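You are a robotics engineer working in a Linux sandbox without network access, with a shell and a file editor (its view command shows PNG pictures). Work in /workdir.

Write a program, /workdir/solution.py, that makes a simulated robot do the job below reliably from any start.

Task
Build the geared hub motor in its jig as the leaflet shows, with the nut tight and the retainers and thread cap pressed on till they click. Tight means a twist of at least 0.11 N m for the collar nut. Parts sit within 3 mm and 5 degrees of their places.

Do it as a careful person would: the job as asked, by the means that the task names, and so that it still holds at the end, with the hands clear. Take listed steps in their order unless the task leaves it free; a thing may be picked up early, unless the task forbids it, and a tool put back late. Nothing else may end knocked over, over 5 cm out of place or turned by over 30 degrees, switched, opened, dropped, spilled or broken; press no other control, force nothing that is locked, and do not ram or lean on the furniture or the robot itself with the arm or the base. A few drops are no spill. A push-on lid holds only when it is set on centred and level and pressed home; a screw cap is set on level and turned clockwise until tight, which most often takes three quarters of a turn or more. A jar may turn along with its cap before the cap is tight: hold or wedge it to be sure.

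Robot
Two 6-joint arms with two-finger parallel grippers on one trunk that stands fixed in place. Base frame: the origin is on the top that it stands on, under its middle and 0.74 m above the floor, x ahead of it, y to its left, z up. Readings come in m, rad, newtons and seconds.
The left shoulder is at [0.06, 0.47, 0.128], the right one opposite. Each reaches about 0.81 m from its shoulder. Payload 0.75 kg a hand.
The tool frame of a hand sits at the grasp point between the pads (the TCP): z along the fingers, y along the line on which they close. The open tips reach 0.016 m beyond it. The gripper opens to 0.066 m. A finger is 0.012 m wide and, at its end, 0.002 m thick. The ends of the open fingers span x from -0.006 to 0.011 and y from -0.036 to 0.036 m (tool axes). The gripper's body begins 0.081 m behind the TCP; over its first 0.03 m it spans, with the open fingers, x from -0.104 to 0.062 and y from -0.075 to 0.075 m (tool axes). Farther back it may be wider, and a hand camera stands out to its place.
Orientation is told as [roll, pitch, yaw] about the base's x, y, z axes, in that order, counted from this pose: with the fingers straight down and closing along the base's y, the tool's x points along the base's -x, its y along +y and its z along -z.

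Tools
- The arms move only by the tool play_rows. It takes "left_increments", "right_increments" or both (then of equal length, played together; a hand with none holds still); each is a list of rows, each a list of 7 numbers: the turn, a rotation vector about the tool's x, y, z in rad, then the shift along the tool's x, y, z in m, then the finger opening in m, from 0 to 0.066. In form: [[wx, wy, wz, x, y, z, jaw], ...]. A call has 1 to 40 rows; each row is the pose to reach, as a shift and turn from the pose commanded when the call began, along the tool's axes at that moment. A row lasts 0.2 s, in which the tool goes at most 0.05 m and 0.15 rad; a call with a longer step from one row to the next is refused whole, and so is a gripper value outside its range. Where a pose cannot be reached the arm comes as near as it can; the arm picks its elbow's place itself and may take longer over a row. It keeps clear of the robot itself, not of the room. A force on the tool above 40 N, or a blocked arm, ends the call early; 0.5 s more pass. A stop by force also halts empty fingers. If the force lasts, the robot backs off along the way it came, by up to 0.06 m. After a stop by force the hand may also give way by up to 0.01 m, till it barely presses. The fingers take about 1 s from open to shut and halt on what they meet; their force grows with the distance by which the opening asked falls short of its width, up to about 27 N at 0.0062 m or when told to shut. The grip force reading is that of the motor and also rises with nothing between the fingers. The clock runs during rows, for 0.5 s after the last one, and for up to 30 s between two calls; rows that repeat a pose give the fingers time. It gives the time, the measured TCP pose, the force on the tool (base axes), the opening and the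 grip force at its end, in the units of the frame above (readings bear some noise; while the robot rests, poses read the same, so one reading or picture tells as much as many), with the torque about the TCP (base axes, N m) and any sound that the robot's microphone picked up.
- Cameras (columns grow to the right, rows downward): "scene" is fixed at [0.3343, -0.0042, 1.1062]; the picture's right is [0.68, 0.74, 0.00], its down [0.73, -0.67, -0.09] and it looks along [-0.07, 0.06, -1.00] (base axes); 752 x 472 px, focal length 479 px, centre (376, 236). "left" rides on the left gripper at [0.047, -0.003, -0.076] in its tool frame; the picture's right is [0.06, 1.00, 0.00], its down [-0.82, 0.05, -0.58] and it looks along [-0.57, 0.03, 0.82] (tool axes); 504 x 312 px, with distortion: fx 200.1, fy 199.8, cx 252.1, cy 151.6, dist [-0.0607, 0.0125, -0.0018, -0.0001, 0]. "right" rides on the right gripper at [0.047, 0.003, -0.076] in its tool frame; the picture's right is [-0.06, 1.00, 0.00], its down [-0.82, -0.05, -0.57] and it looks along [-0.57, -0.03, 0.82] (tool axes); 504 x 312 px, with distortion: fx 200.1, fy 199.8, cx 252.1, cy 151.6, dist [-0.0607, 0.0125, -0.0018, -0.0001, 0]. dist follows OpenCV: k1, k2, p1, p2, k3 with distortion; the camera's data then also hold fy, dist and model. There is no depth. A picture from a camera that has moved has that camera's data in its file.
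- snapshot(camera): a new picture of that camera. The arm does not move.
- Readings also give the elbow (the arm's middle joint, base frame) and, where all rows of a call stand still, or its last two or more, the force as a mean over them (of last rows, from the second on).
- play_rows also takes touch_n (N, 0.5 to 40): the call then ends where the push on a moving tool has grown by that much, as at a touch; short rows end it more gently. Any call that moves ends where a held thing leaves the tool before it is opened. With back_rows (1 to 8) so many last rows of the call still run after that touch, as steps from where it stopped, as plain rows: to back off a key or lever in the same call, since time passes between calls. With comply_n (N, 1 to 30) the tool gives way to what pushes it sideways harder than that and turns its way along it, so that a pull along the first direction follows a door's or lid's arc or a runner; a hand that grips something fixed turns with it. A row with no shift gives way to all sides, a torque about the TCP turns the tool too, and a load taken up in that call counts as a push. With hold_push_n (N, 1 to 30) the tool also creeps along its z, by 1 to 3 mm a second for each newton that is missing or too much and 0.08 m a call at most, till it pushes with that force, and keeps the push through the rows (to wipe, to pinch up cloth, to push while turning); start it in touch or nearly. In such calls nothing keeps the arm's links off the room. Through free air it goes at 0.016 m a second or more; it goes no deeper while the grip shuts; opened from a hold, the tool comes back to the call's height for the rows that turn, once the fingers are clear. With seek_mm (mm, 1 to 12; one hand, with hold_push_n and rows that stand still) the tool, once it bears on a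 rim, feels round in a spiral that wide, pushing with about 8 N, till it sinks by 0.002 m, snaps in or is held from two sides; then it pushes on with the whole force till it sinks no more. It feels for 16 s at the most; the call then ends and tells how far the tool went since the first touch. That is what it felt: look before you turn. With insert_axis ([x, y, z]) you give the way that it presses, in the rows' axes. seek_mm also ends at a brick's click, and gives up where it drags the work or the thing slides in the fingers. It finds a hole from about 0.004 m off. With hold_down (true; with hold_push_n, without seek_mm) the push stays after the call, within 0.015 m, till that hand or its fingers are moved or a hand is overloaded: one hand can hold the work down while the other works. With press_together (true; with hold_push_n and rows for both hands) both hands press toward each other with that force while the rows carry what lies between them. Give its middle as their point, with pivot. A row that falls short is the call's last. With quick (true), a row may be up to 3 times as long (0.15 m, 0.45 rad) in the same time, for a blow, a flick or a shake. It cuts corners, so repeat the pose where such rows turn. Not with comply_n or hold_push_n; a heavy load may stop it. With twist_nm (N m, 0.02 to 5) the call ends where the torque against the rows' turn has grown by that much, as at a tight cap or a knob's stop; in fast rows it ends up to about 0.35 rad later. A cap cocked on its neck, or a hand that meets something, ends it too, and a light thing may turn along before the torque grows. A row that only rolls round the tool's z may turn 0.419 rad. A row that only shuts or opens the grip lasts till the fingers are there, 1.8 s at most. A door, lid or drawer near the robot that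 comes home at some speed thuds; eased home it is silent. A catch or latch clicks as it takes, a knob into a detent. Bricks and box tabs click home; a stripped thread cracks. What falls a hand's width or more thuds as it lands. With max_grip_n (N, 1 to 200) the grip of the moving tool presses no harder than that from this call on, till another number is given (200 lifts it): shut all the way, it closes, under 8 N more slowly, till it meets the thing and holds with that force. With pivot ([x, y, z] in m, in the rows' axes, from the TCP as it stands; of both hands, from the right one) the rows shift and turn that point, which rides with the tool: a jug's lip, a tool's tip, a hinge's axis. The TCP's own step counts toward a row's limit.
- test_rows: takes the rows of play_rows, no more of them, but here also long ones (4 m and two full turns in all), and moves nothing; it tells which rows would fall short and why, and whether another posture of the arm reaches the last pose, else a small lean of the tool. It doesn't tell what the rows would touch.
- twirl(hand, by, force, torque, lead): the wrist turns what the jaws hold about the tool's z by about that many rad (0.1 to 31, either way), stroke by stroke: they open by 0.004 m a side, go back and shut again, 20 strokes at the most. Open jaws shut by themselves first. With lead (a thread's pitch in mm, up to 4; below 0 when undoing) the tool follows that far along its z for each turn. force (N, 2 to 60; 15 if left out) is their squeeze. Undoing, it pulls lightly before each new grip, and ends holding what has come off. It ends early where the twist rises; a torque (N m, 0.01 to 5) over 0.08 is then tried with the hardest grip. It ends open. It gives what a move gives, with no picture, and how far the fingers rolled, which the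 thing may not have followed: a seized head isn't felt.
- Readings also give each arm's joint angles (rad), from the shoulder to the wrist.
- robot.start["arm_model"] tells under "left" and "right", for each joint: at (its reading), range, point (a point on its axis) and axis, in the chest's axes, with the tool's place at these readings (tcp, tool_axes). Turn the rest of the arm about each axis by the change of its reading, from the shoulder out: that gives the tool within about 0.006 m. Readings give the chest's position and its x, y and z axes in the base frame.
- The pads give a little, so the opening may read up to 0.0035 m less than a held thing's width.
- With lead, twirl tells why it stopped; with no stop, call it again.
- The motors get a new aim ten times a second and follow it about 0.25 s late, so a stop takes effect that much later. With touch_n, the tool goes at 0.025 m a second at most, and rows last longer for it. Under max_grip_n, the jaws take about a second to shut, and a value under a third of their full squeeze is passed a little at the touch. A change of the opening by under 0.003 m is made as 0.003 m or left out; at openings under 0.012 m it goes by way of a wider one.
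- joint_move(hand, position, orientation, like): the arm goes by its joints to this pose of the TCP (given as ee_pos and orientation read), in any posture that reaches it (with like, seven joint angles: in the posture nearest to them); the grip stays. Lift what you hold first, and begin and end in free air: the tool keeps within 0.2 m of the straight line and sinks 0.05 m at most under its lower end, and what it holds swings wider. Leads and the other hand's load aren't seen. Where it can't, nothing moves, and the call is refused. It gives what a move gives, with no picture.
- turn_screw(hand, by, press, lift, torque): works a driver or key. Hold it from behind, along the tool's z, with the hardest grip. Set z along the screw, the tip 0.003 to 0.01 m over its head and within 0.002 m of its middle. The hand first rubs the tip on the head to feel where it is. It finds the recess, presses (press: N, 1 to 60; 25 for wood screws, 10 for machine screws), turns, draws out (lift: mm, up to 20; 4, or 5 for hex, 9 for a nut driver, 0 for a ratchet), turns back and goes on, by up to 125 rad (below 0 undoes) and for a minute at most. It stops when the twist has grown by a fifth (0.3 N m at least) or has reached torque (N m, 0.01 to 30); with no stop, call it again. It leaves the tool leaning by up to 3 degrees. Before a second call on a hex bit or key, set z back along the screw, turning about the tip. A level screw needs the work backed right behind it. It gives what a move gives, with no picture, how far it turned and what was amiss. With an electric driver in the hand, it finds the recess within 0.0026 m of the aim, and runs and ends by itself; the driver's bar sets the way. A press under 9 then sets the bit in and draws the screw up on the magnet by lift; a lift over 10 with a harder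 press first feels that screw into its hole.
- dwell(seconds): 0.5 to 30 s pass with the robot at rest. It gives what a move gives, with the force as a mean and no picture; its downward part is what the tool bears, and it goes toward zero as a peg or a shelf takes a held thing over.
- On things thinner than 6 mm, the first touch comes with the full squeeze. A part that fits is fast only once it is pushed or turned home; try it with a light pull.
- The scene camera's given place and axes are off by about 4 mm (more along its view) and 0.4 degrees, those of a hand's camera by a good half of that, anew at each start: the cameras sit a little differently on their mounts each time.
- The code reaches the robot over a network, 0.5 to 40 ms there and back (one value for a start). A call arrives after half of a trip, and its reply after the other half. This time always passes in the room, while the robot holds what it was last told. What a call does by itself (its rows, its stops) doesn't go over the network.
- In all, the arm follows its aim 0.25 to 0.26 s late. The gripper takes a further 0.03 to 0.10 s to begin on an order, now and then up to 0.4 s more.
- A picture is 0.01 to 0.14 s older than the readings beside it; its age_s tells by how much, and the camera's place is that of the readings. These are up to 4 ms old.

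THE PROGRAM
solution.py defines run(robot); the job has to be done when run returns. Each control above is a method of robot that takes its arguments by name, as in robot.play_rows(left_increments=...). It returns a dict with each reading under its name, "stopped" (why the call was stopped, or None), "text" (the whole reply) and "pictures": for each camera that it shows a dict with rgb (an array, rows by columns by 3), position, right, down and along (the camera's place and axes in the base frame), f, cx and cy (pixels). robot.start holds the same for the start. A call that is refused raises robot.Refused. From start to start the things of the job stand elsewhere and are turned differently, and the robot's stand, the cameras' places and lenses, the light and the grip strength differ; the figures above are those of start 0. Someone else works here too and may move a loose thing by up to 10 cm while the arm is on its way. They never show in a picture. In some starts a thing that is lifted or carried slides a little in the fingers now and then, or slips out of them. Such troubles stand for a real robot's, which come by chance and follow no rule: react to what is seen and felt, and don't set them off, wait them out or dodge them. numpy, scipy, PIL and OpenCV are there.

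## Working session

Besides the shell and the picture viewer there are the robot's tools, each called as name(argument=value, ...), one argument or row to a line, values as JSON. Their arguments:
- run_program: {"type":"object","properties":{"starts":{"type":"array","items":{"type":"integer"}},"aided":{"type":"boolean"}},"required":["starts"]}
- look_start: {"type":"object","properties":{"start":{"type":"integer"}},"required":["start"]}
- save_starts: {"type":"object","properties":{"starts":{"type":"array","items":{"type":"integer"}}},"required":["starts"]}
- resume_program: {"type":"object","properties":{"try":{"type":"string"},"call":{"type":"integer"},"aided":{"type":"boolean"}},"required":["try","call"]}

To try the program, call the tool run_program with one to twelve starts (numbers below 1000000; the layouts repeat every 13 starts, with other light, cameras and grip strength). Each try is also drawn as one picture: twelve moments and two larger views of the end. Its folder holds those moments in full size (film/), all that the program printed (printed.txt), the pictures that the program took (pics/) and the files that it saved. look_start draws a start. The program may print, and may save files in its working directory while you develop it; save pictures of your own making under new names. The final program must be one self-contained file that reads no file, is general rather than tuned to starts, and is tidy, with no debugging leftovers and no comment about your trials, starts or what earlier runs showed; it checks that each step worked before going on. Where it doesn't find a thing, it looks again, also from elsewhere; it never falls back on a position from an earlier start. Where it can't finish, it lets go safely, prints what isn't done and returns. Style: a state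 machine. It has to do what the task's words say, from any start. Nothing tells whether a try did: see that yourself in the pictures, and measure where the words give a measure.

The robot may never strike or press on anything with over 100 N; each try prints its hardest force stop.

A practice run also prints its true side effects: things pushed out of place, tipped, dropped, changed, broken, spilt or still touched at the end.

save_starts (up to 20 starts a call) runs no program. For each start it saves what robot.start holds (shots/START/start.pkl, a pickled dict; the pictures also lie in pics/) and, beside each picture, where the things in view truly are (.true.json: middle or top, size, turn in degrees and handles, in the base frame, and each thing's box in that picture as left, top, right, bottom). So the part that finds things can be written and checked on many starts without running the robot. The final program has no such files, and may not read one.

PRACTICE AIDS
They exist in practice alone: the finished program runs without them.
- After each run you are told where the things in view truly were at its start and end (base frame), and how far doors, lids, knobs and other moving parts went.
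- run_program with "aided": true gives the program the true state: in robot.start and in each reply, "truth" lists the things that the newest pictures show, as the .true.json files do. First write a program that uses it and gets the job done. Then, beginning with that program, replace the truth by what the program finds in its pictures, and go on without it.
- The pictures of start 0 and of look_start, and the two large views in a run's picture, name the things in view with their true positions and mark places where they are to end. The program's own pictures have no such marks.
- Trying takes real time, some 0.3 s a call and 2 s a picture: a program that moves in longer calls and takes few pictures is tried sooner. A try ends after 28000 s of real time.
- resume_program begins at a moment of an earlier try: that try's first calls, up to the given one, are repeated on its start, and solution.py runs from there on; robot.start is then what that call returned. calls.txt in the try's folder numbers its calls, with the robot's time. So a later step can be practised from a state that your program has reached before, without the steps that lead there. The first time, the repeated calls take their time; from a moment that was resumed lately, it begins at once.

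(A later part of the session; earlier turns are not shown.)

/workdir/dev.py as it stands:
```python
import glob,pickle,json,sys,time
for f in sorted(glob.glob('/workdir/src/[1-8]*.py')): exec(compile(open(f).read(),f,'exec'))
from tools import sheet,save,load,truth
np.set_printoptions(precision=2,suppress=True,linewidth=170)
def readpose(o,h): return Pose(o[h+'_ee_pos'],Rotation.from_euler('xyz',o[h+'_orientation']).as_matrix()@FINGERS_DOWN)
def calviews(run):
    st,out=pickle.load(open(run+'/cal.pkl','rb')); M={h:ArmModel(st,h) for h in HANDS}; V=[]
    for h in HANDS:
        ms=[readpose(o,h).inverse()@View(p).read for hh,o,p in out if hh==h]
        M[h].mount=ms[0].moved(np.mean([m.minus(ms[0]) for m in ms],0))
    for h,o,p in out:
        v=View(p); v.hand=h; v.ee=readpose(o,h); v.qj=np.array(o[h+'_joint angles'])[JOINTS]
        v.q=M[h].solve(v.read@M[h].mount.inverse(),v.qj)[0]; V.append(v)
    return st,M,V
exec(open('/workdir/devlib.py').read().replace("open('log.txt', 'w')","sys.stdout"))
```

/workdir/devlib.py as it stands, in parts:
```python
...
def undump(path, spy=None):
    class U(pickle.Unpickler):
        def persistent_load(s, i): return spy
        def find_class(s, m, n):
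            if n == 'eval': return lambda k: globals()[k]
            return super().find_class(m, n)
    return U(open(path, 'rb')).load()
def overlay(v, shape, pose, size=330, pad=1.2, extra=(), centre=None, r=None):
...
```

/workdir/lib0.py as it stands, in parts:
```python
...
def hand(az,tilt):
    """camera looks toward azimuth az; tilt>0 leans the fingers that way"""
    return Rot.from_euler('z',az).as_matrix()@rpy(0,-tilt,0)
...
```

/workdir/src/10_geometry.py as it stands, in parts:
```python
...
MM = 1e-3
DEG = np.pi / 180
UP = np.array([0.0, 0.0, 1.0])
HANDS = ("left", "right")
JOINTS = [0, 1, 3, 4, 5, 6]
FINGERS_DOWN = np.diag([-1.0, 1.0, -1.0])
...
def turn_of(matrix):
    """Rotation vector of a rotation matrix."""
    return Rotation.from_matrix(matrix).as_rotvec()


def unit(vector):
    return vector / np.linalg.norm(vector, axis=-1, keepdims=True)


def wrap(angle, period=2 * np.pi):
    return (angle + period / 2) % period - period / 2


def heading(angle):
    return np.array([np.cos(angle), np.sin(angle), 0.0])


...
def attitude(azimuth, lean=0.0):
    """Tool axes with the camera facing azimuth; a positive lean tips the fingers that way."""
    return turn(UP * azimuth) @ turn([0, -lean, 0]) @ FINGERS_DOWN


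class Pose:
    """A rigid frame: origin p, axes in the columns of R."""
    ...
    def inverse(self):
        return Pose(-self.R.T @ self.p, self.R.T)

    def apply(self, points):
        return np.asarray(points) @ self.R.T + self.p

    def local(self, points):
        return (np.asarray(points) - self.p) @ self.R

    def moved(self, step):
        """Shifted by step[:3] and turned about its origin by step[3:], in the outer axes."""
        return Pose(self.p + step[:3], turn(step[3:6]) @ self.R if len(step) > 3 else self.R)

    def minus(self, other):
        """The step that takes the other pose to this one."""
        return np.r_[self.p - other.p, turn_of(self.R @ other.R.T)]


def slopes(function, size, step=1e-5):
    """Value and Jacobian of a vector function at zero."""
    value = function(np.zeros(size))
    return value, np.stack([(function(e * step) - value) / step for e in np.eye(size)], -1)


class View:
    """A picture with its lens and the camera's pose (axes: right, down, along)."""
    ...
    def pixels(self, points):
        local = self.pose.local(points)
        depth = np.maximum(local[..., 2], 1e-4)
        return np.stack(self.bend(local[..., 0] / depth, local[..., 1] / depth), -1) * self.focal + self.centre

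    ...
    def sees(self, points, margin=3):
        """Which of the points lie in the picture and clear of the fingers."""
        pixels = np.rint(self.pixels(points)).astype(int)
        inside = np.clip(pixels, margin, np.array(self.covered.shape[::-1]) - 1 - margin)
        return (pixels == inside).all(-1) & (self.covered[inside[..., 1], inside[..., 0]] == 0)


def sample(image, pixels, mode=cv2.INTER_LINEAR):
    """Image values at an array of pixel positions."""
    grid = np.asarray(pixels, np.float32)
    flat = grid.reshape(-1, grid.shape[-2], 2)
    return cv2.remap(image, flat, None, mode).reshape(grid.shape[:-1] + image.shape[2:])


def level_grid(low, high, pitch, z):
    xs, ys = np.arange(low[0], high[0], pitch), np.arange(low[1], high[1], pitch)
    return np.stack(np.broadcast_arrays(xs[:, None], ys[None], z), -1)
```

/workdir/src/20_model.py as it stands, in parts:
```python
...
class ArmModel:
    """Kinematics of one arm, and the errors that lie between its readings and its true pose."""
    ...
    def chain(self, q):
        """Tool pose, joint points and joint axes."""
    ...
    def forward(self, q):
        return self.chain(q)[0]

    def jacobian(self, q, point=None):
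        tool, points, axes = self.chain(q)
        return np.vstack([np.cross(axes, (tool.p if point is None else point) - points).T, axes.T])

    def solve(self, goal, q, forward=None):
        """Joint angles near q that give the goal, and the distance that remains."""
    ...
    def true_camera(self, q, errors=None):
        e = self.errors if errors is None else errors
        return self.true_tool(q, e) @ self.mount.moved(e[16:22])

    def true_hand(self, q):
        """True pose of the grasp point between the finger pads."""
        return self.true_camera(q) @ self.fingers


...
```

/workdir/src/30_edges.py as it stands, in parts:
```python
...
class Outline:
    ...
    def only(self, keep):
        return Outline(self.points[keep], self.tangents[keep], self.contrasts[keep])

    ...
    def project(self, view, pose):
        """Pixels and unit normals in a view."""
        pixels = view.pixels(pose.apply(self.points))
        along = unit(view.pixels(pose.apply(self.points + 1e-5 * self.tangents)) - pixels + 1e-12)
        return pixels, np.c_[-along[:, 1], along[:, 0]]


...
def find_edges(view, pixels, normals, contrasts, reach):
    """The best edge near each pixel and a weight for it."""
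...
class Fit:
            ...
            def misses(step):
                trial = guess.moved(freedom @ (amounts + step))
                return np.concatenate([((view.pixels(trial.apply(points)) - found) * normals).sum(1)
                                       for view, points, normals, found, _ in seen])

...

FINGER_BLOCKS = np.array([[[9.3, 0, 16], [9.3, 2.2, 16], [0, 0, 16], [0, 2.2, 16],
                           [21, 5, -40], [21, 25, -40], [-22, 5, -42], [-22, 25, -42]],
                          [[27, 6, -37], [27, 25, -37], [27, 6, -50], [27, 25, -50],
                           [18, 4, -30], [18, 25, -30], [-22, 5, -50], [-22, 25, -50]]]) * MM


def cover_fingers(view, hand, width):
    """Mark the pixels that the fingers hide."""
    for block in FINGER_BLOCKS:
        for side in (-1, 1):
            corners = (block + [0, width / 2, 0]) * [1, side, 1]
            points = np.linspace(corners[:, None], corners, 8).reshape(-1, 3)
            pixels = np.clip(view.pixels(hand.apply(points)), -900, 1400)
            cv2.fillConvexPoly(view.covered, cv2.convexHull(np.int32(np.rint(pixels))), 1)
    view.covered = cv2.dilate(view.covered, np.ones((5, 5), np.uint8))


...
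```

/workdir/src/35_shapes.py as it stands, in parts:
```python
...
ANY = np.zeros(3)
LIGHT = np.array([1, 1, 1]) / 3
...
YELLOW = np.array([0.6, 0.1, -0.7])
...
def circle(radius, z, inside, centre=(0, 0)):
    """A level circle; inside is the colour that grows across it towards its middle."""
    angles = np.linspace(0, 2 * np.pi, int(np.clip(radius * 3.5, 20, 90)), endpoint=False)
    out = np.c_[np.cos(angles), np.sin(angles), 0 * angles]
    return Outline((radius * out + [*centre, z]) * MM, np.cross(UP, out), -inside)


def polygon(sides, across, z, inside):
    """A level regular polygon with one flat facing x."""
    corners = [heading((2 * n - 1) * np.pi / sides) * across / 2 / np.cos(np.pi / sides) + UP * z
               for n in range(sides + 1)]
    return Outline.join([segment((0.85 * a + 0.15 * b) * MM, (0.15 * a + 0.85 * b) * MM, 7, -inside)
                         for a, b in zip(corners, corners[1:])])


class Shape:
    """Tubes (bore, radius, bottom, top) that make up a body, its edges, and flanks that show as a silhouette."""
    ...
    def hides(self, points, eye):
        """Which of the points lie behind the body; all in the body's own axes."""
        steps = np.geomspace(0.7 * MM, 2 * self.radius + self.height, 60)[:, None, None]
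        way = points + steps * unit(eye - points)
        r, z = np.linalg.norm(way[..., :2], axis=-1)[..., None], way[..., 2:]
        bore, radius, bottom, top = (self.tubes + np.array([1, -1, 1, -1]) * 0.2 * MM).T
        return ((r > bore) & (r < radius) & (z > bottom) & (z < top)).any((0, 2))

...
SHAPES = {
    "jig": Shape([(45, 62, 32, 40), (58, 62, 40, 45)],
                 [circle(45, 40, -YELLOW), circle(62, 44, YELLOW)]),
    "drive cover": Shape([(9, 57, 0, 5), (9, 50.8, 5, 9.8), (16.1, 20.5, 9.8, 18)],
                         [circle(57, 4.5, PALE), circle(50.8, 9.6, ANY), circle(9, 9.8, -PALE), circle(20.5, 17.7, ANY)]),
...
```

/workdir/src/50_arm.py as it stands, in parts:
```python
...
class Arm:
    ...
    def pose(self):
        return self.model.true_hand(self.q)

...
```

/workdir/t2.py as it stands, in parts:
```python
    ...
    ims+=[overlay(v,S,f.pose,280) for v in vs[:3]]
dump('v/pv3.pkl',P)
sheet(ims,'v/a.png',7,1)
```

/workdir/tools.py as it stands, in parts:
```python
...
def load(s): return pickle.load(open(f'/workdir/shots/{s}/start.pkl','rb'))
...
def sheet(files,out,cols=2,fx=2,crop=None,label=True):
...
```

View /workdir/v/a.png

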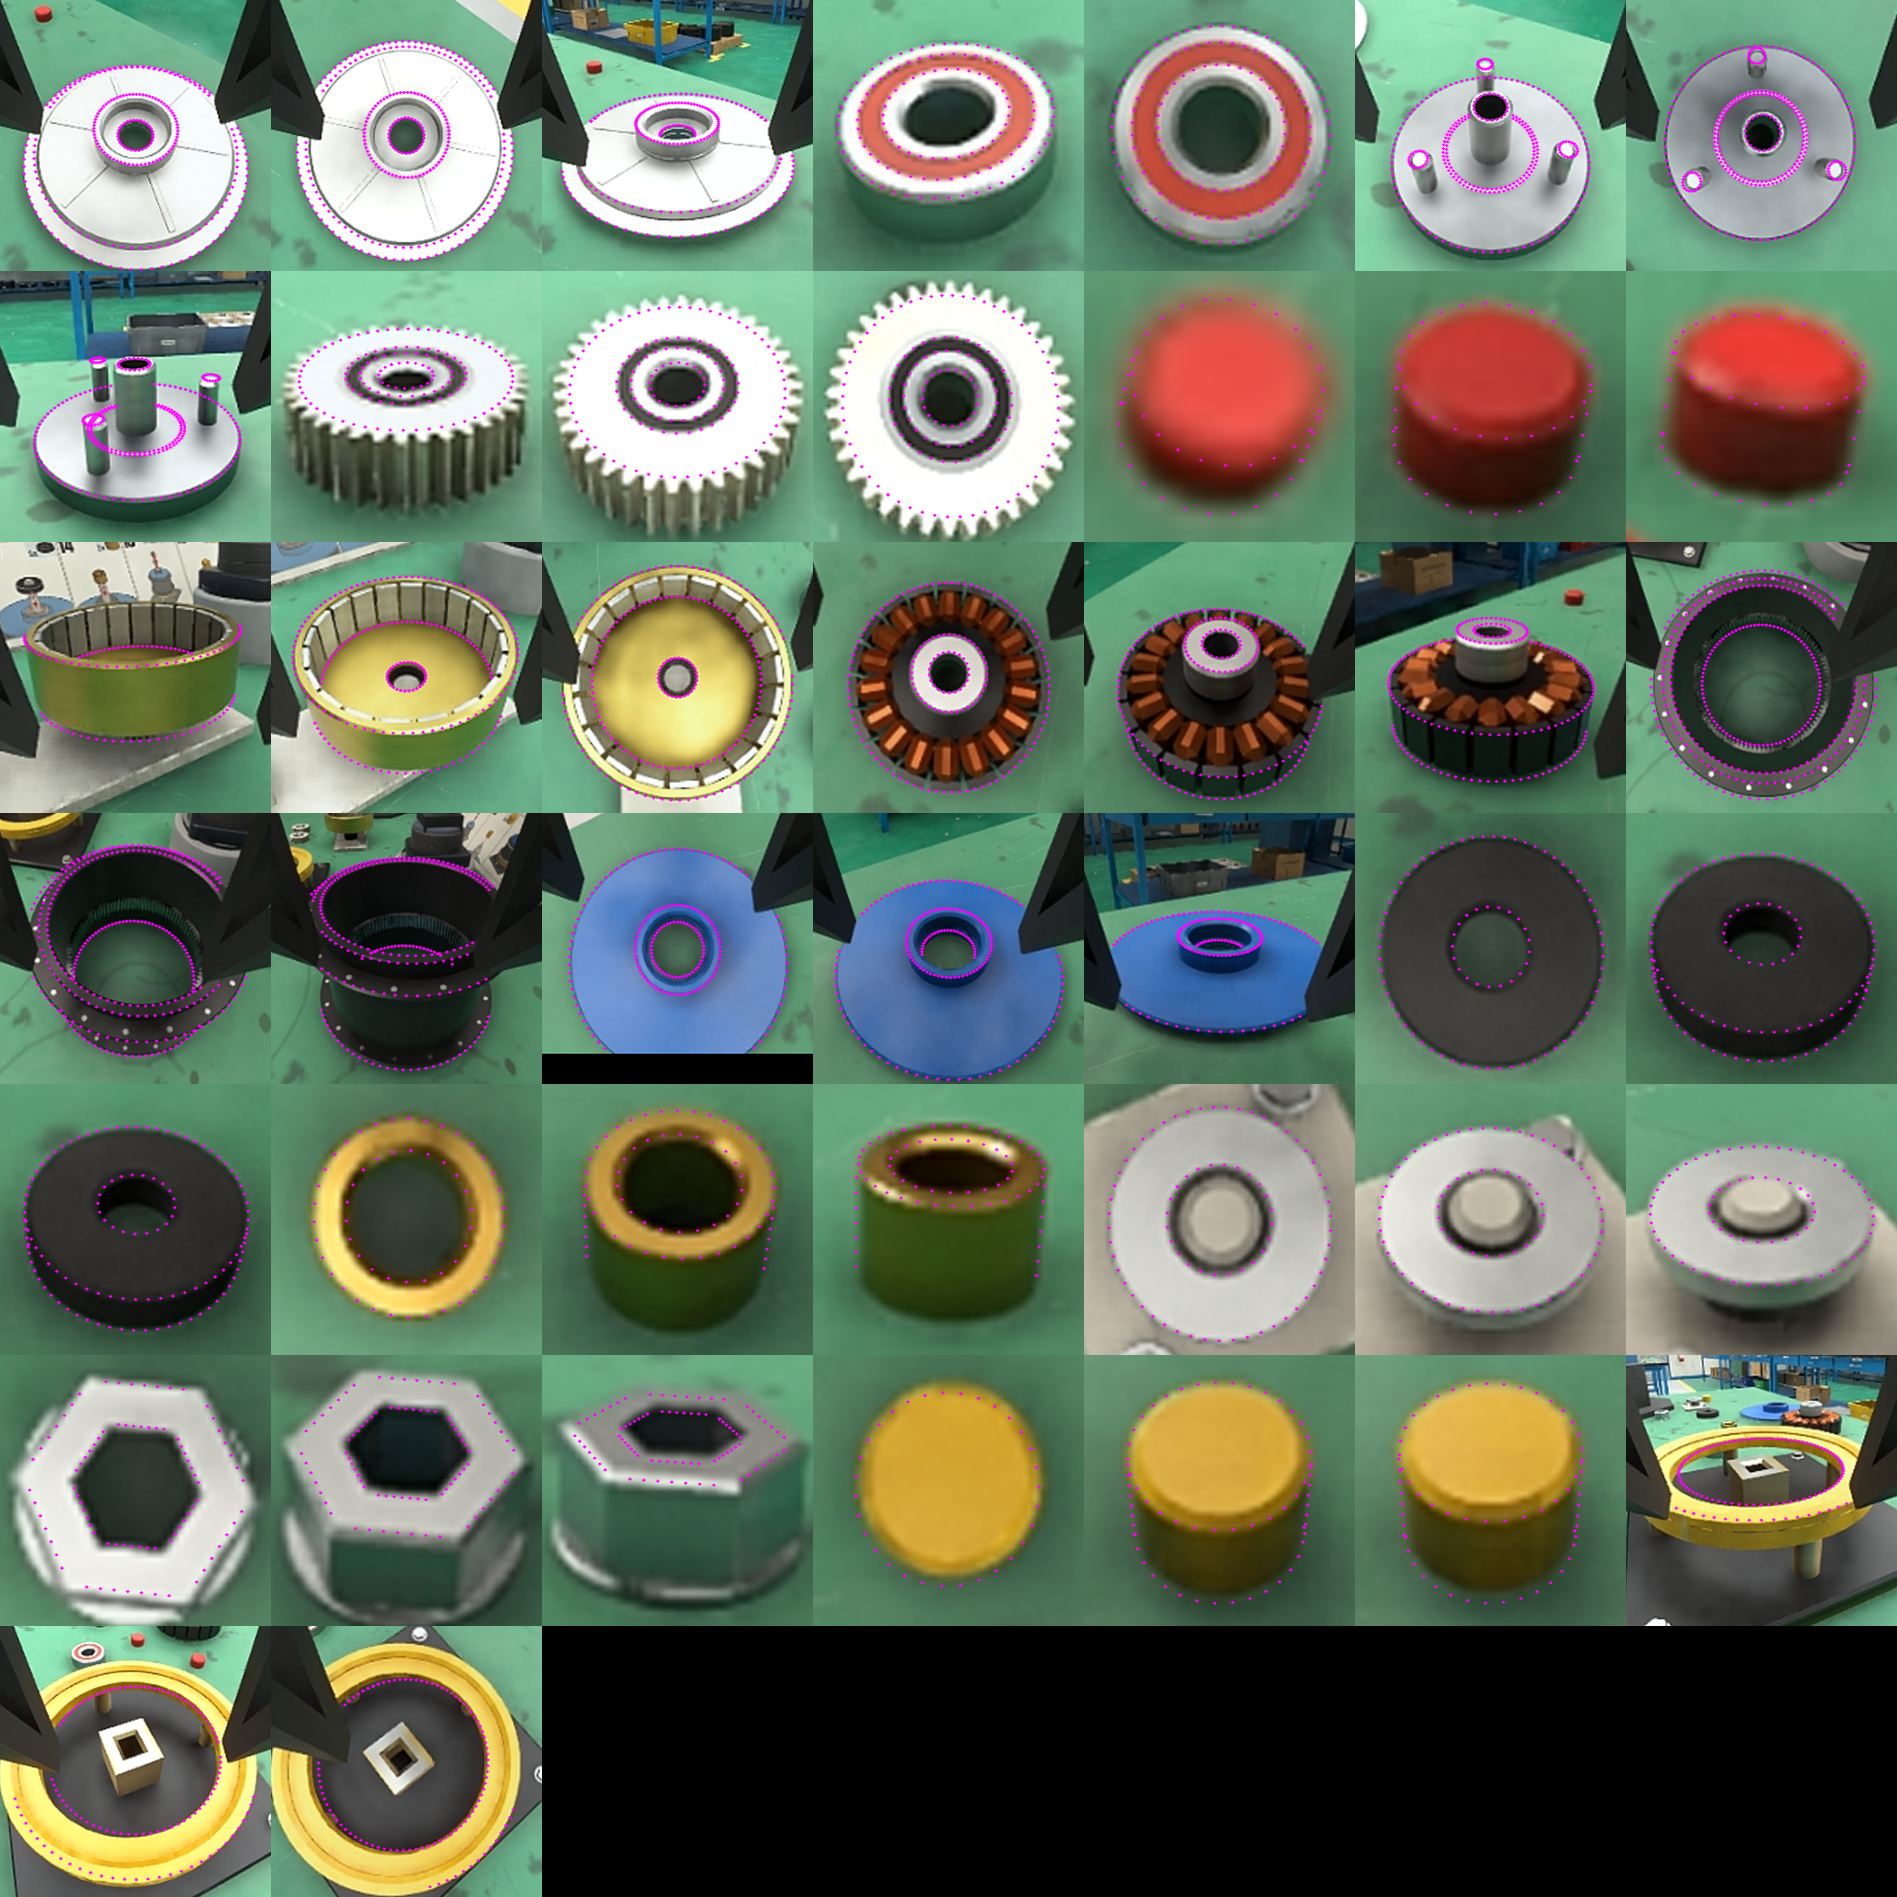

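View /workdir/v/b.png

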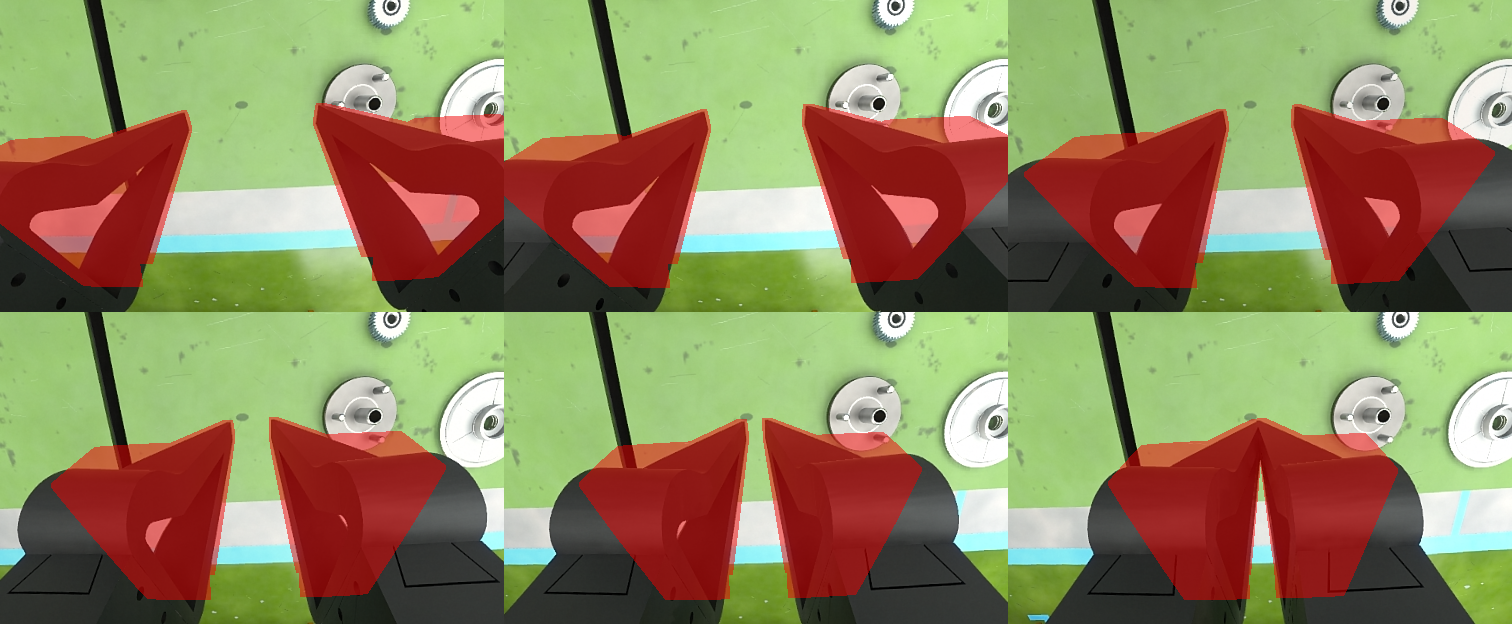

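```bash
cd /workdir && python - <<'EOF'
s=open('/workdir/src/30_edges.py').read()
a=s.index('FINGER_BLOCKS ='); b=s.index('def cover_fingers')
s=s[:a]+'''FINGER_BLOCKS = np.array([[[9.3, 0, 16], [9.3, 2.2, 16], [0, 0, 16], [0, 2.2, 16],
                           [20, 5, -40], [20, 24, -40], [-22, 5, -42], [-22, 24, -42]],
                          [[24, 6, -37], [24, 25, -37], [27, 7, -50], [27, 26, -50],
                           [18, 7, -68], [18, 27, -68], [-24, 6, -56], [-24, 26, -56]]]) * MM


'''+s[b:]
open('/workdir/src/30_edges.py','w').write(s)
EOF
cat > refine.py <<'EOF'
from dev import *
def refine(make,p0,sets,sd=1.5,reaches=(4,3,2,1.5,1.5),yaw=False):
    """make(p)->Shape; sets: [(pose,views)]"""
    p=np.array(p0,float); poses=[s[0] for s in sets]; n=len(p)
    for reach in reaches:
        S=make(p); obs=[]
        for k,(_,vs) in enumerate(sets):
            for v in vs:
                E=S.edges; keep=v.sees(poses[k].apply(E.points))&~S.hides(E.points,poses[k].local(v.pose.p))
                if keep.sum()<3: continue
                o=E.only(keep); u,nn=o.project(v,poses[k]); obs.append((k,v,keep,nn,*find_edges(v,u,nn,o.contrasts,reach)))
        def mv(k,d): return poses[k].moved(np.r_[d[n+3*k:n+3*k+2]*MM,0,0,0,d[n+3*k+2]*DEG*yaw])
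        def res(d):
            E=make(p+d[:n]).edges
            return np.concatenate([((v.pixels(mv(k,d).apply(E.points[keep]))-f)*nn).sum(1) for k,v,keep,nn,f,w in obs])
        r,J=slopes(res,n+3*len(sets),1e-3); w=np.concatenate([o[5] for o in obs]); d=np.zeros(J.shape[1])
        pri=np.r_[np.ones(n)/np.square(sd),[.01]*3*len(sets)]; x0=np.r_[p-p0,[0]*3*len(sets)]
        for sc in np.geomspace(reach,.3*reach,6):
            t=w/(1+((r+J@d)/sc)**2)**2/.35**2/4; d=-np.linalg.solve(J.T@(J*t[:,None])+np.diag(pri),J.T@(t*r)+pri*x0)
        poses=[mv(k,d) for k in range(len(sets))]; p=p+d[:n]
    return p,poses,np.mean(w*(abs(r+J@d)<.6))
EOF
sed -i 's/np.linspace(0, 2 \* np.pi, int(np.clip(radius \* 3.5, 20, 90)), endpoint=False)/np.linspace(0, 2 * np.pi, 24 if radius < 8.1 else 48 if radius < 25 else 90, endpoint=False)/' src/35_shapes.py
python t2.py >/dev/null; cat > t3.py <<'EOF'
from refine import *
P=undump('v/pv3.pkl'); vs=P['jig'][1]
# jig: stack of level slices to read the dimensions
ims=[]
for z in (32,36,40,44,48):
    g=level_grid((.09,-.04),(.25,.12),.0004,z*MM); acc=0;n=0
    for v in vs[1:]:
        m=v.sees(g)[...,None]; acc=acc+sample(v.rgb,v.pixels(g),cv2.INTER_CUBIC)*m.astype(float); n=n+m
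    im=(acc/np.maximum(n,1)).astype(np.uint8)[...,::-1].copy(); cv2.putText(im,str(z),(3,14),0,.5,(0,0,255)); ims.append(im)
mk=lambda p:Shape([(p[0],p[4],p[2],p[1]),(58,p[4],p[1],p[5])],[circle(p[0],p[1],-YELLOW),circle(p[0],p[2],-YELLOW),circle(p[4],p[3],YELLOW),circle(p[4],p[5],YELLOW),circle(p[6],p[7],ANY),polygon(4,p[8],p[9],LIGHT),polygon(4,p[10],p[9],-LIGHT)])
for c in ((.172,.04),):
    p,poses,s=refine(mk,[45,40,32,32,66,45,58,40,22,36,12],[(Pose([*c,0]),vs)],sd=5,reaches=(8,6,4,3,2,1.5),yaw=True); print(p,poses[0].p*1000,turn_of(poses[0].R)/DEG,s)
ims+=[overlay(v,mk(p),poses[0],400,1.) for v in vs]
sheet(ims,'v/a.png',5,1)
EOF
python t3.py
```

```text
[48.16 32.   31.99 32.21 65.36 43.55 57.35 39.74 27.14 37.46 14.85] [167.23  39.48   0.  ] [0.   0.   0.46] 0.7643418343569265
```

View /workdir/v/a.png

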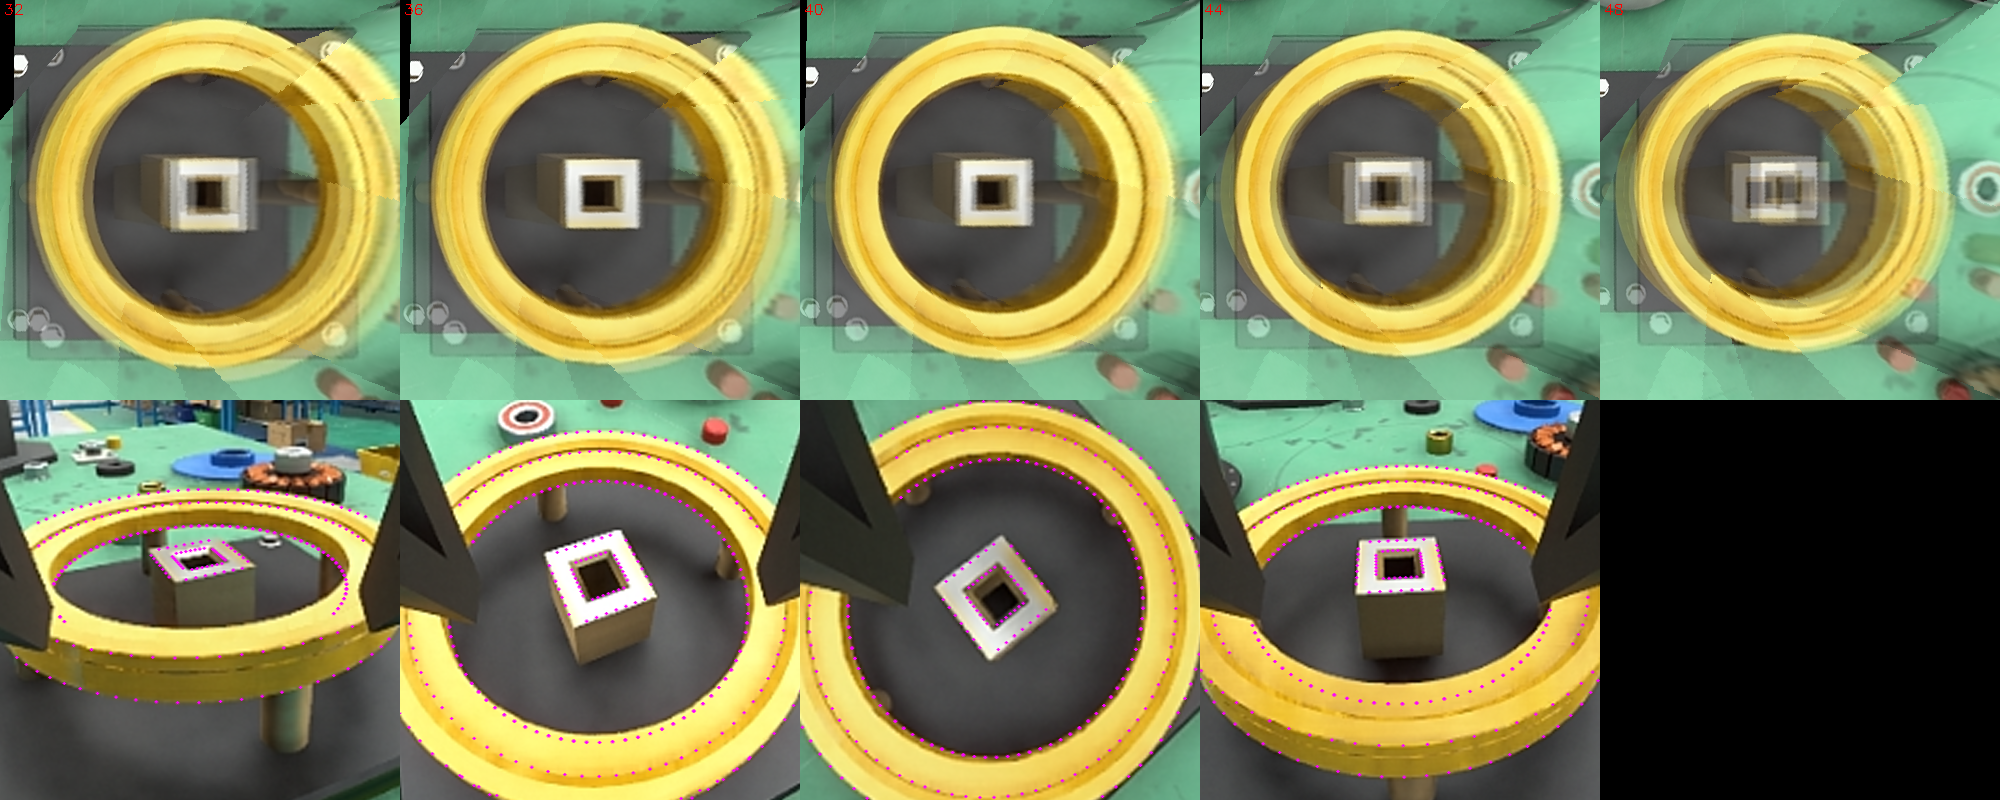

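```bash
cd /workdir && python - <<'EOF'
s=open('/workdir/src/35_shapes.py').read()
a=s.index('    "jig": Shape'); b=s.index('    "drive cover"')
s=s[:a]+'''    "jig": Shape([(48, 65.4, 32, 40), (57.4, 65.4, 40, 44), (0, 13.5, 8, 37.5)],
                 [circle(48, 39.9, -YELLOW), circle(48, 32, -YELLOW), circle(65.4, 43.6, YELLOW), circle(65.4, 32.2, YELLOW),
                  polygon(4, 27.1, 37.5, LIGHT), polygon(4, 14.9, 37.5, -LIGHT)]),
'''+s[b:]
open('/workdir/src/35_shapes.py','w').write(s)
EOF
cat > src/40_space.py <<'EOF'


# ---------------------------------------------------------------- free space

TIP = np.array([4.5, 0, 16]) * MM
FINGER_SECTIONS = np.array([[16, 0, 9, 0, 2], [0, -6, 12.5, 1.5, 8.7], [-20, -13.4, 17, 3.6, 17],
                            [-40, -22, 25, 5, 24], [-52, -25, 27, 6, 26], [-72, -20, 18, 7, 27]])
HAND_BOXES = [(-21, 18, 77, -96, -72), (18, 38, 10, -92, -82), (38, 63, 14, -94, -70), (-38, -21, 40, -94, -84),
              (-108, -84, 25, -125, -92), (-84, -62, 25, -138, -99), (-62, -25, 25, -132, -108)]
FIXED_POSTS = np.array([[0, 0, 0.05, 1.0], [0.06, 0.47, 0.085, 0.19], [0.06, -0.47, 0.085, 0.19],
                        [-0.2, -0.14, 0.12, 0.2], [-0.2, 0, 0.12, 0.2], [-0.2, 0.14, 0.12, 0.2]])


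def box_points(x0, x1, half, z0, z1):
    axes = [np.linspace(a, b, int((b - a) / 8) + 2) for a, b in ((x0, x1), (-half, half))]
    return np.stack(np.meshgrid(*axes, [z0, z1]), -1).reshape(-1, 3)


def finger_points():
    heights = np.r_[np.arange(16, -20, -4), np.arange(-20, -73, -8)]
    sections = np.array([np.interp(-heights, -FINGER_SECTIONS[:, 0], column) for column in FINGER_SECTIONS.T]).T
    return np.array([[x, y, z] for z, x0, x1, y0, y1 in sections for x in np.linspace(x0, x1, 5) for y in (y0, y1)])


FINGER_POINTS = finger_points() * MM
BODY_POINTS = np.vstack([box_points(*box) for box in HAND_BOXES]) * MM
WRIST_POINTS = np.linspace([0, 0, -0.128], [0, 0, -0.2], 4)


def balls(points, radius):
    return np.c_[points, np.full(len(points), radius)]


def hand_balls(width):
    """The hand as balls (x, y, z, radius) in its own axes."""
    finger = FINGER_POINTS + [0, width / 2, 0]
    return np.vstack([balls(finger, 0), balls(finger * [1, -1, 1], 0), balls(BODY_POINTS, 3 * MM),
                      balls(WRIST_POINTS, 0.036)])


def load_balls(shape, pose):
    """A held part as balls."""
    points = [[*radius * heading(angle)[:2], z] for _, radius, bottom, top in shape.tubes
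              for z in np.linspace(bottom, top, int((top - bottom) / 0.012) + 2)
              for angle in np.linspace(0, 2 * np.pi, int(radius / 0.0015) + 4, endpoint=False)]
    return balls(pose.apply(points), 0)


def clearance(cloud, pose, posts):
    """The least gap between balls that ride on a pose and upright posts (x, y, radius, top)."""
    centres = pose.apply(cloud[:, :3])
    aside = np.linalg.norm(centres[:, None, :2] - posts[:, :2], axis=-1) - posts[:, 2]
    above = centres[:, 2:] - posts[:, 3]
    gaps = np.hypot(np.maximum(aside, 0), np.maximum(above, 0)) + np.minimum(np.maximum(aside, above), 0)
    return (gaps - cloud[:, 3:]).min()


def headroom(cloud, pose):
    return (pose.apply(cloud[:, :3])[:, 2] - cloud[:, 3]).min()


def hand_at(point, azimuth, lean):
    """The hand's pose with the middle between its fingertips at a point."""
    R = attitude(azimuth, lean)
    return Pose(point - R @ TIP, R)
EOF
cat > src/50_arm.py <<'EOF'


# ---------------------------------------------------------------- moving an arm

OPEN = 0.066
FRICTION_BAND = np.array([2.0, 10.0, 7.0, 3.0, 2.4, 2.2]) * 1e-3
START_SAG = np.array([0, 0, 10, 0, 0, 0]) * MM
ROW_SHIFT, ROW_TURN = 0.035, 0.11
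ARM_SPAN = 0.595
SAFE_GAP = 9 * MM


class Setback(Exception):
    """A step did not work as planned."""


class Slack:
    """How far each joint rests from its aim: a lag, and a band of friction to either side (a Kalman filter)."""

    def __init__(self, lag):
        self.state = np.c_[lag, FRICTION_BAND]
        self.doubt = np.tile(np.diag([4e-3, 2e-3]) ** 2, (6, 1, 1))

    def lead(self, side):
        return self.state[:, 0] + side * self.state[:, 1]

    def learn(self, lead, side, travel):
        self.doubt[:, 0, 0] += 1e-3 ** 2 + (0.01 * travel) ** 2
        self.doubt[:, 1, 1] += (0.001 * travel) ** 2
        for joint in np.flatnonzero(side):
            mix = np.array([1, side[joint]])
            gain = self.doubt[joint] @ mix / (mix @ self.doubt[joint] @ mix + 1.3e-3 ** 2)
            self.state[joint] += gain * (lead[joint] - self.state[joint] @ mix)
            self.doubt[joint] -= np.outer(gain, mix @ self.doubt[joint])
        self.state[:, 1] = np.clip(self.state[:, 1], 0.3 * FRICTION_BAND, 3 * FRICTION_BAND)


class Arm:
    """One arm with its gripper and camera. Goals are true poses of the hand."""

    def __init__(self, robot, hand):
        self.robot, self.hand = robot, hand
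        self.model = ArmModel(robot.start, hand)
        self.shoulder = self.model.points[1]
        self.note(robot.start)
        self.model.mount = self.read.inverse() @ View(robot.start["pictures"][hand]).read
        self.model.fingers = self.model.mount.inverse()
        hanging = self.read.moved(START_SAG + np.r_[0, 0, 0, 0.017 * np.cross(heading(self.bearing(self.read.p)), UP)])
        self.aim = self.model.solve(hanging, self.q)[0]
        self.slack = Slack((self.aim - self.q) / 2)
        self.jaw = OPEN
        self.load = np.zeros((0, 4))

    def note(self, reply):
        self.reply = {key: value for key, value in reply.items() if key != "pictures"}
        angles = reply[self.hand + "_orientation"]
        self.read = Pose(reply[self.hand + "_ee_pos"], Rotation.from_euler("xyz", angles).as_matrix() @ FINGERS_DOWN)
        self.q = self.model.solve(self.read, np.array(reply[self.hand + "_joint angles"])[JOINTS])[0]
        self.width = reply[self.hand + "_gripper_width"]

    @property
    def pose(self):
        return self.model.true_hand(self.q)

    def bearing(self, point):
        return np.arctan2(point[1] - self.shoulder[1], point[0] - self.shoulder[0])

    def joints_for(self, goal, near=None):
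        return self.model.solve(goal, self.q if near is None else near, self.model.true_hand)[0]

    def posture(self, goal, near=None):
        """Joint angles for a pose, well inside the arm's limits, or None."""
        wrist = goal.apply([0, 0, -0.2])
        if not 0.16 < np.linalg.norm(wrist - self.shoulder) < ARM_SPAN:
            return None
        if near is None:
            mirror = self.model.axes[0, 2]
            bearing, azimuth = self.bearing(wrist), np.arctan2(goal.R[1, 1], goal.R[0, 1]) - np.pi / 2
            near = np.array([mirror * bearing, 0, 1.6, 0, 1.5, mirror * wrap(bearing - azimuth)])
        q, miss = self.model.solve(goal, near, self.model.true_hand)
        low, high = self.model.limits.T
        return q if miss < 1e-4 and (q > low + 0.07).all() and (q < high - 0.07).all() and q[4] > 0.3 else None

    def gap(self, q, posts, cloud):
        """The least gap between the posts and the arm at these joint angles."""
        joints = self.model.chain(q)[1]
        links = np.vstack([np.linspace(joints[2], joints[4], 9), np.linspace(joints[1], joints[2], 9)[4:]])
        return min(clearance(cloud, self.model.true_hand(q), posts), clearance(balls(links, 0.032), Pose(), posts))

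    def play(self, aims, jaws=None, **options):
        """Send joint aims as rows."""
        jaws = [self.jaw] * len(aims) if jaws is None else jaws
        for first in range(0, len(aims), 40):
            origin = self.model.forward(self.aim).inverse()
            steps = [origin @ self.model.forward(aim) for aim in aims[first:first + 40]]
            rows = [[*turn_of(step.R).tolist(), *step.p.tolist(), float(jaw)] for step, jaw in zip(steps, jaws[first:])]
            self.note(self.robot.play_rows(**{self.hand + "_increments": rows}, **options))
            self.aim, self.jaw = np.array(aims[first + len(rows) - 1]), rows[-1][-1]
            if self.reply["stopped"]:
                self.aim = self.q + self.slack.lead(0)
                raise Setback(f"the {self.hand} arm was stopped: {self.reply['stopped']}")

    def follow(self, path, learn=True):
        """Run through joint angles, aiming beyond each joint's friction in the way that it goes."""
        start, last, side, aims = self.q, self.q, np.zeros(6), []
        for q in path:
            moving = np.abs(q - last) > 5e-4
            side, last = np.where(moving, np.sign(q - last), side), np.where(moving, q, last)
            aims.append(q + self.slack.lead(side))
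        self.play(aims)
        if learn:
            self.slack.learn(self.aim - self.q, side, np.abs(self.q - start).max())

    def glide(self, q, pace=1.0):
        """Go to joint angles on a straight way in joint space."""
        knots = [self.model.forward(knot) for knot in np.linspace(self.q, q, 7)]
        steps = np.array([b.minus(a) for a, b in zip(knots, knots[1:])])
        longest = max(np.linalg.norm(steps[:, :3], axis=1).max() / ROW_SHIFT,
                      np.linalg.norm(steps[:, 3:], axis=1).max() / ROW_TURN)
        self.follow(np.linspace(self.q, q, int(6 * longest / pace) + 2)[1:])

    def line(self, goal, stride=0.015, learn=True):
        """Go to a pose on a straight line, by a stride a row."""
        start, path = self.pose, [self.q]
        step = goal.minus(start)
        count = int(max(np.linalg.norm(step[:3]) / stride, np.linalg.norm(step[3:]) / ROW_TURN)) + 1
        for n in range(1, count + 1):
            path.append(self.joints_for(start.moved(step * n / count), path[-1]))
        self.follow(path[1:], learn)

    def settle(self, goal, point=TIP, across=0.5 * MM, height=1 * MM, tries=6):
        """Bring a point of the hand to its place in the goal; the wrist takes up small misses."""
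        for _ in range(tries):
            pose = self.pose
            miss = np.r_[goal.apply(point) - pose.apply(point), goal.minus(pose)[3:]]
            coarse = abs(miss[2]) > height or np.linalg.norm(miss[3:5]) > 0.9 * DEG
            if not coarse and np.linalg.norm(miss[:2]) < across:
                break
            weight = 1 / np.array([0.1 * MM, 0.1 * MM, 0.5 * MM, 0.4 * DEG, 0.4 * DEG, 1 * DEG])
            free = np.array([1, coarse, coarse, 1, 1, 1])
            J = weight[:, None] * self.model.jacobian(self.q, self.read.apply(point)) * free
            self.follow([self.q + np.linalg.solve(J.T @ J + 1e3 * np.eye(6), J.T @ (weight * miss))])

    def travel(self, goal, posts, pace=1.0):
        """Go to joint angles by a way that keeps clear of the posts."""
        cloud = np.vstack([hand_balls(self.width), self.load])

        def room(q):
            return min(self.gap(q, posts, cloud), headroom(cloud, self.model.true_hand(q)))

        def free(a, b):
            count = int(np.abs((b - a) * [0.6, 0.6, 0.4, 0.25, 0.25, 0.13]).sum() / 0.014) + 2
            knots = np.linspace(a, b, count + 1)[1:-1]
            return all(room(q) > least for q in knots[np.argsort(np.arange(len(knots)) % 4, kind="stable")])

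        least = min(SAFE_GAP, room(self.q) - 1 * MM, room(goal) - 1 * MM)
        for stops in self.detours(self.q, goal):
            way = [self.q, *stops, goal]
            if all(room(q) > least for q in stops) and all(free(a, b) for a, b in zip(way, way[1:])):
                for q in way[1:]:
                    self.glide(q, pace)
                return
        raise Setback(f"no free way for the {self.hand} arm")

    def detours(self, start, goal):
        """Ever longer lists of stops between two postures."""
        def shifted(q, step):
            return self.posture(self.model.true_hand(q).moved(np.array(step)), q)

        yield []
        chance = np.random.default_rng(0)
        for spread in np.linspace(0.02, 0.2, 150):
            shares = np.sort(np.clip(chance.uniform(-0.3, 1.3, 1 + (chance.random() < 4 * spread)), 0, 1))
            stops = []
            for share in shares:
                q = start + share * (goal - start)
                q[5] = start[5] + np.clip(share + chance.normal(0, 0.4), 0, 1) * (goal[5] - start[5])
                stops.append(shifted(q, [*chance.normal(0, spread / 2, 2), chance.uniform(0, 1.3 * spread)]))
            if all(q is not None for q in stops):
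                yield stops

    def grip(self, jaw, **options):
        self.play([self.aim] * 2, [jaw] * 2, **options)

    def snapshot(self):
        view = View(self.robot.snapshot(camera=self.hand)["pictures"][self.hand])
        view.hand, view.width = self.hand, self.width
        view.q = self.model.solve(view.read @ self.model.mount.inverse(), self.q)[0]
        view.pose = self.model.true_camera(view.q)
        cover_fingers(view, view.pose @ self.model.fingers, self.width)
        return view
EOF
python - <<'EOF'
from dev import *
import tools
st=load(0)
class Rb: start=st
for h in HANDS:
    a=Arm(Rb,h); print(a.model.forward(a.aim).minus(Pose(a.read.p,FINGERS_DOWN))*1000,(a.aim-a.q)*1000)
    t=time.time(); q=a.posture(hand_at(np.array([.2,0,.1]),1.,.3)); print(q,time.time()-t)
    t=time.time(); print(a.gap(q,np.vstack([FIXED_POSTS]*4),hand_balls(.03)),time.time()-t,len(hand_balls(.03)))
arms,B=undump('v/survey0.pkl')
g=level_grid((-.08,-.5),(.42,.5),.0008,.005); acc=[]
for v in B.views:
    v.covered=np.zeros(v.rgb.shape[:2],np.uint8); cover_fingers(v,v.pose@arms[v.hand].model.fingers,.066)
    d=unit(v.pose.p-g)[...,2]*v.sees(g)*(v.pose.local(g)[...,2]>.05); acc.append((d,sample(v.rgb,v.pixels(g))))
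best=np.argmax([a[0] for a in acc],0); im=np.take_along_axis(np.array([a[1] for a in acc]),best[None,...,None],0)[0][...,::-1].copy()
for x in np.arange(0,.41,.1):
    for y in np.arange(-.4,.41,.1): cv2.drawMarker(im,(int((y+.5)/.0008),int((x+.08)/.0008)),(255,0,255),0,8)
cv2.imwrite('v/a.png',im)
EOF
```

```text
[-0.    0.   10.   -2.08  1.11 -3.08] [ -0.01 -10.43 -19.7    0.03  13.13   0.03]
[ 1.37  0.66  0.98 -0.21  1.72  2.36] 0.0029740333557128906
0.016853535949044623 0.0018405914306640625 994
[-0.   -0.   10.   -0.42 -0.23  5.07] [ -0.   -7.7 -21.7   0.   12.4   0. ]
[ 1.32  0.31  1.57 -0.11  0.99  0.37] 0.0023605823516845703
0.04009773359819732 0.001814126968383789 994
```

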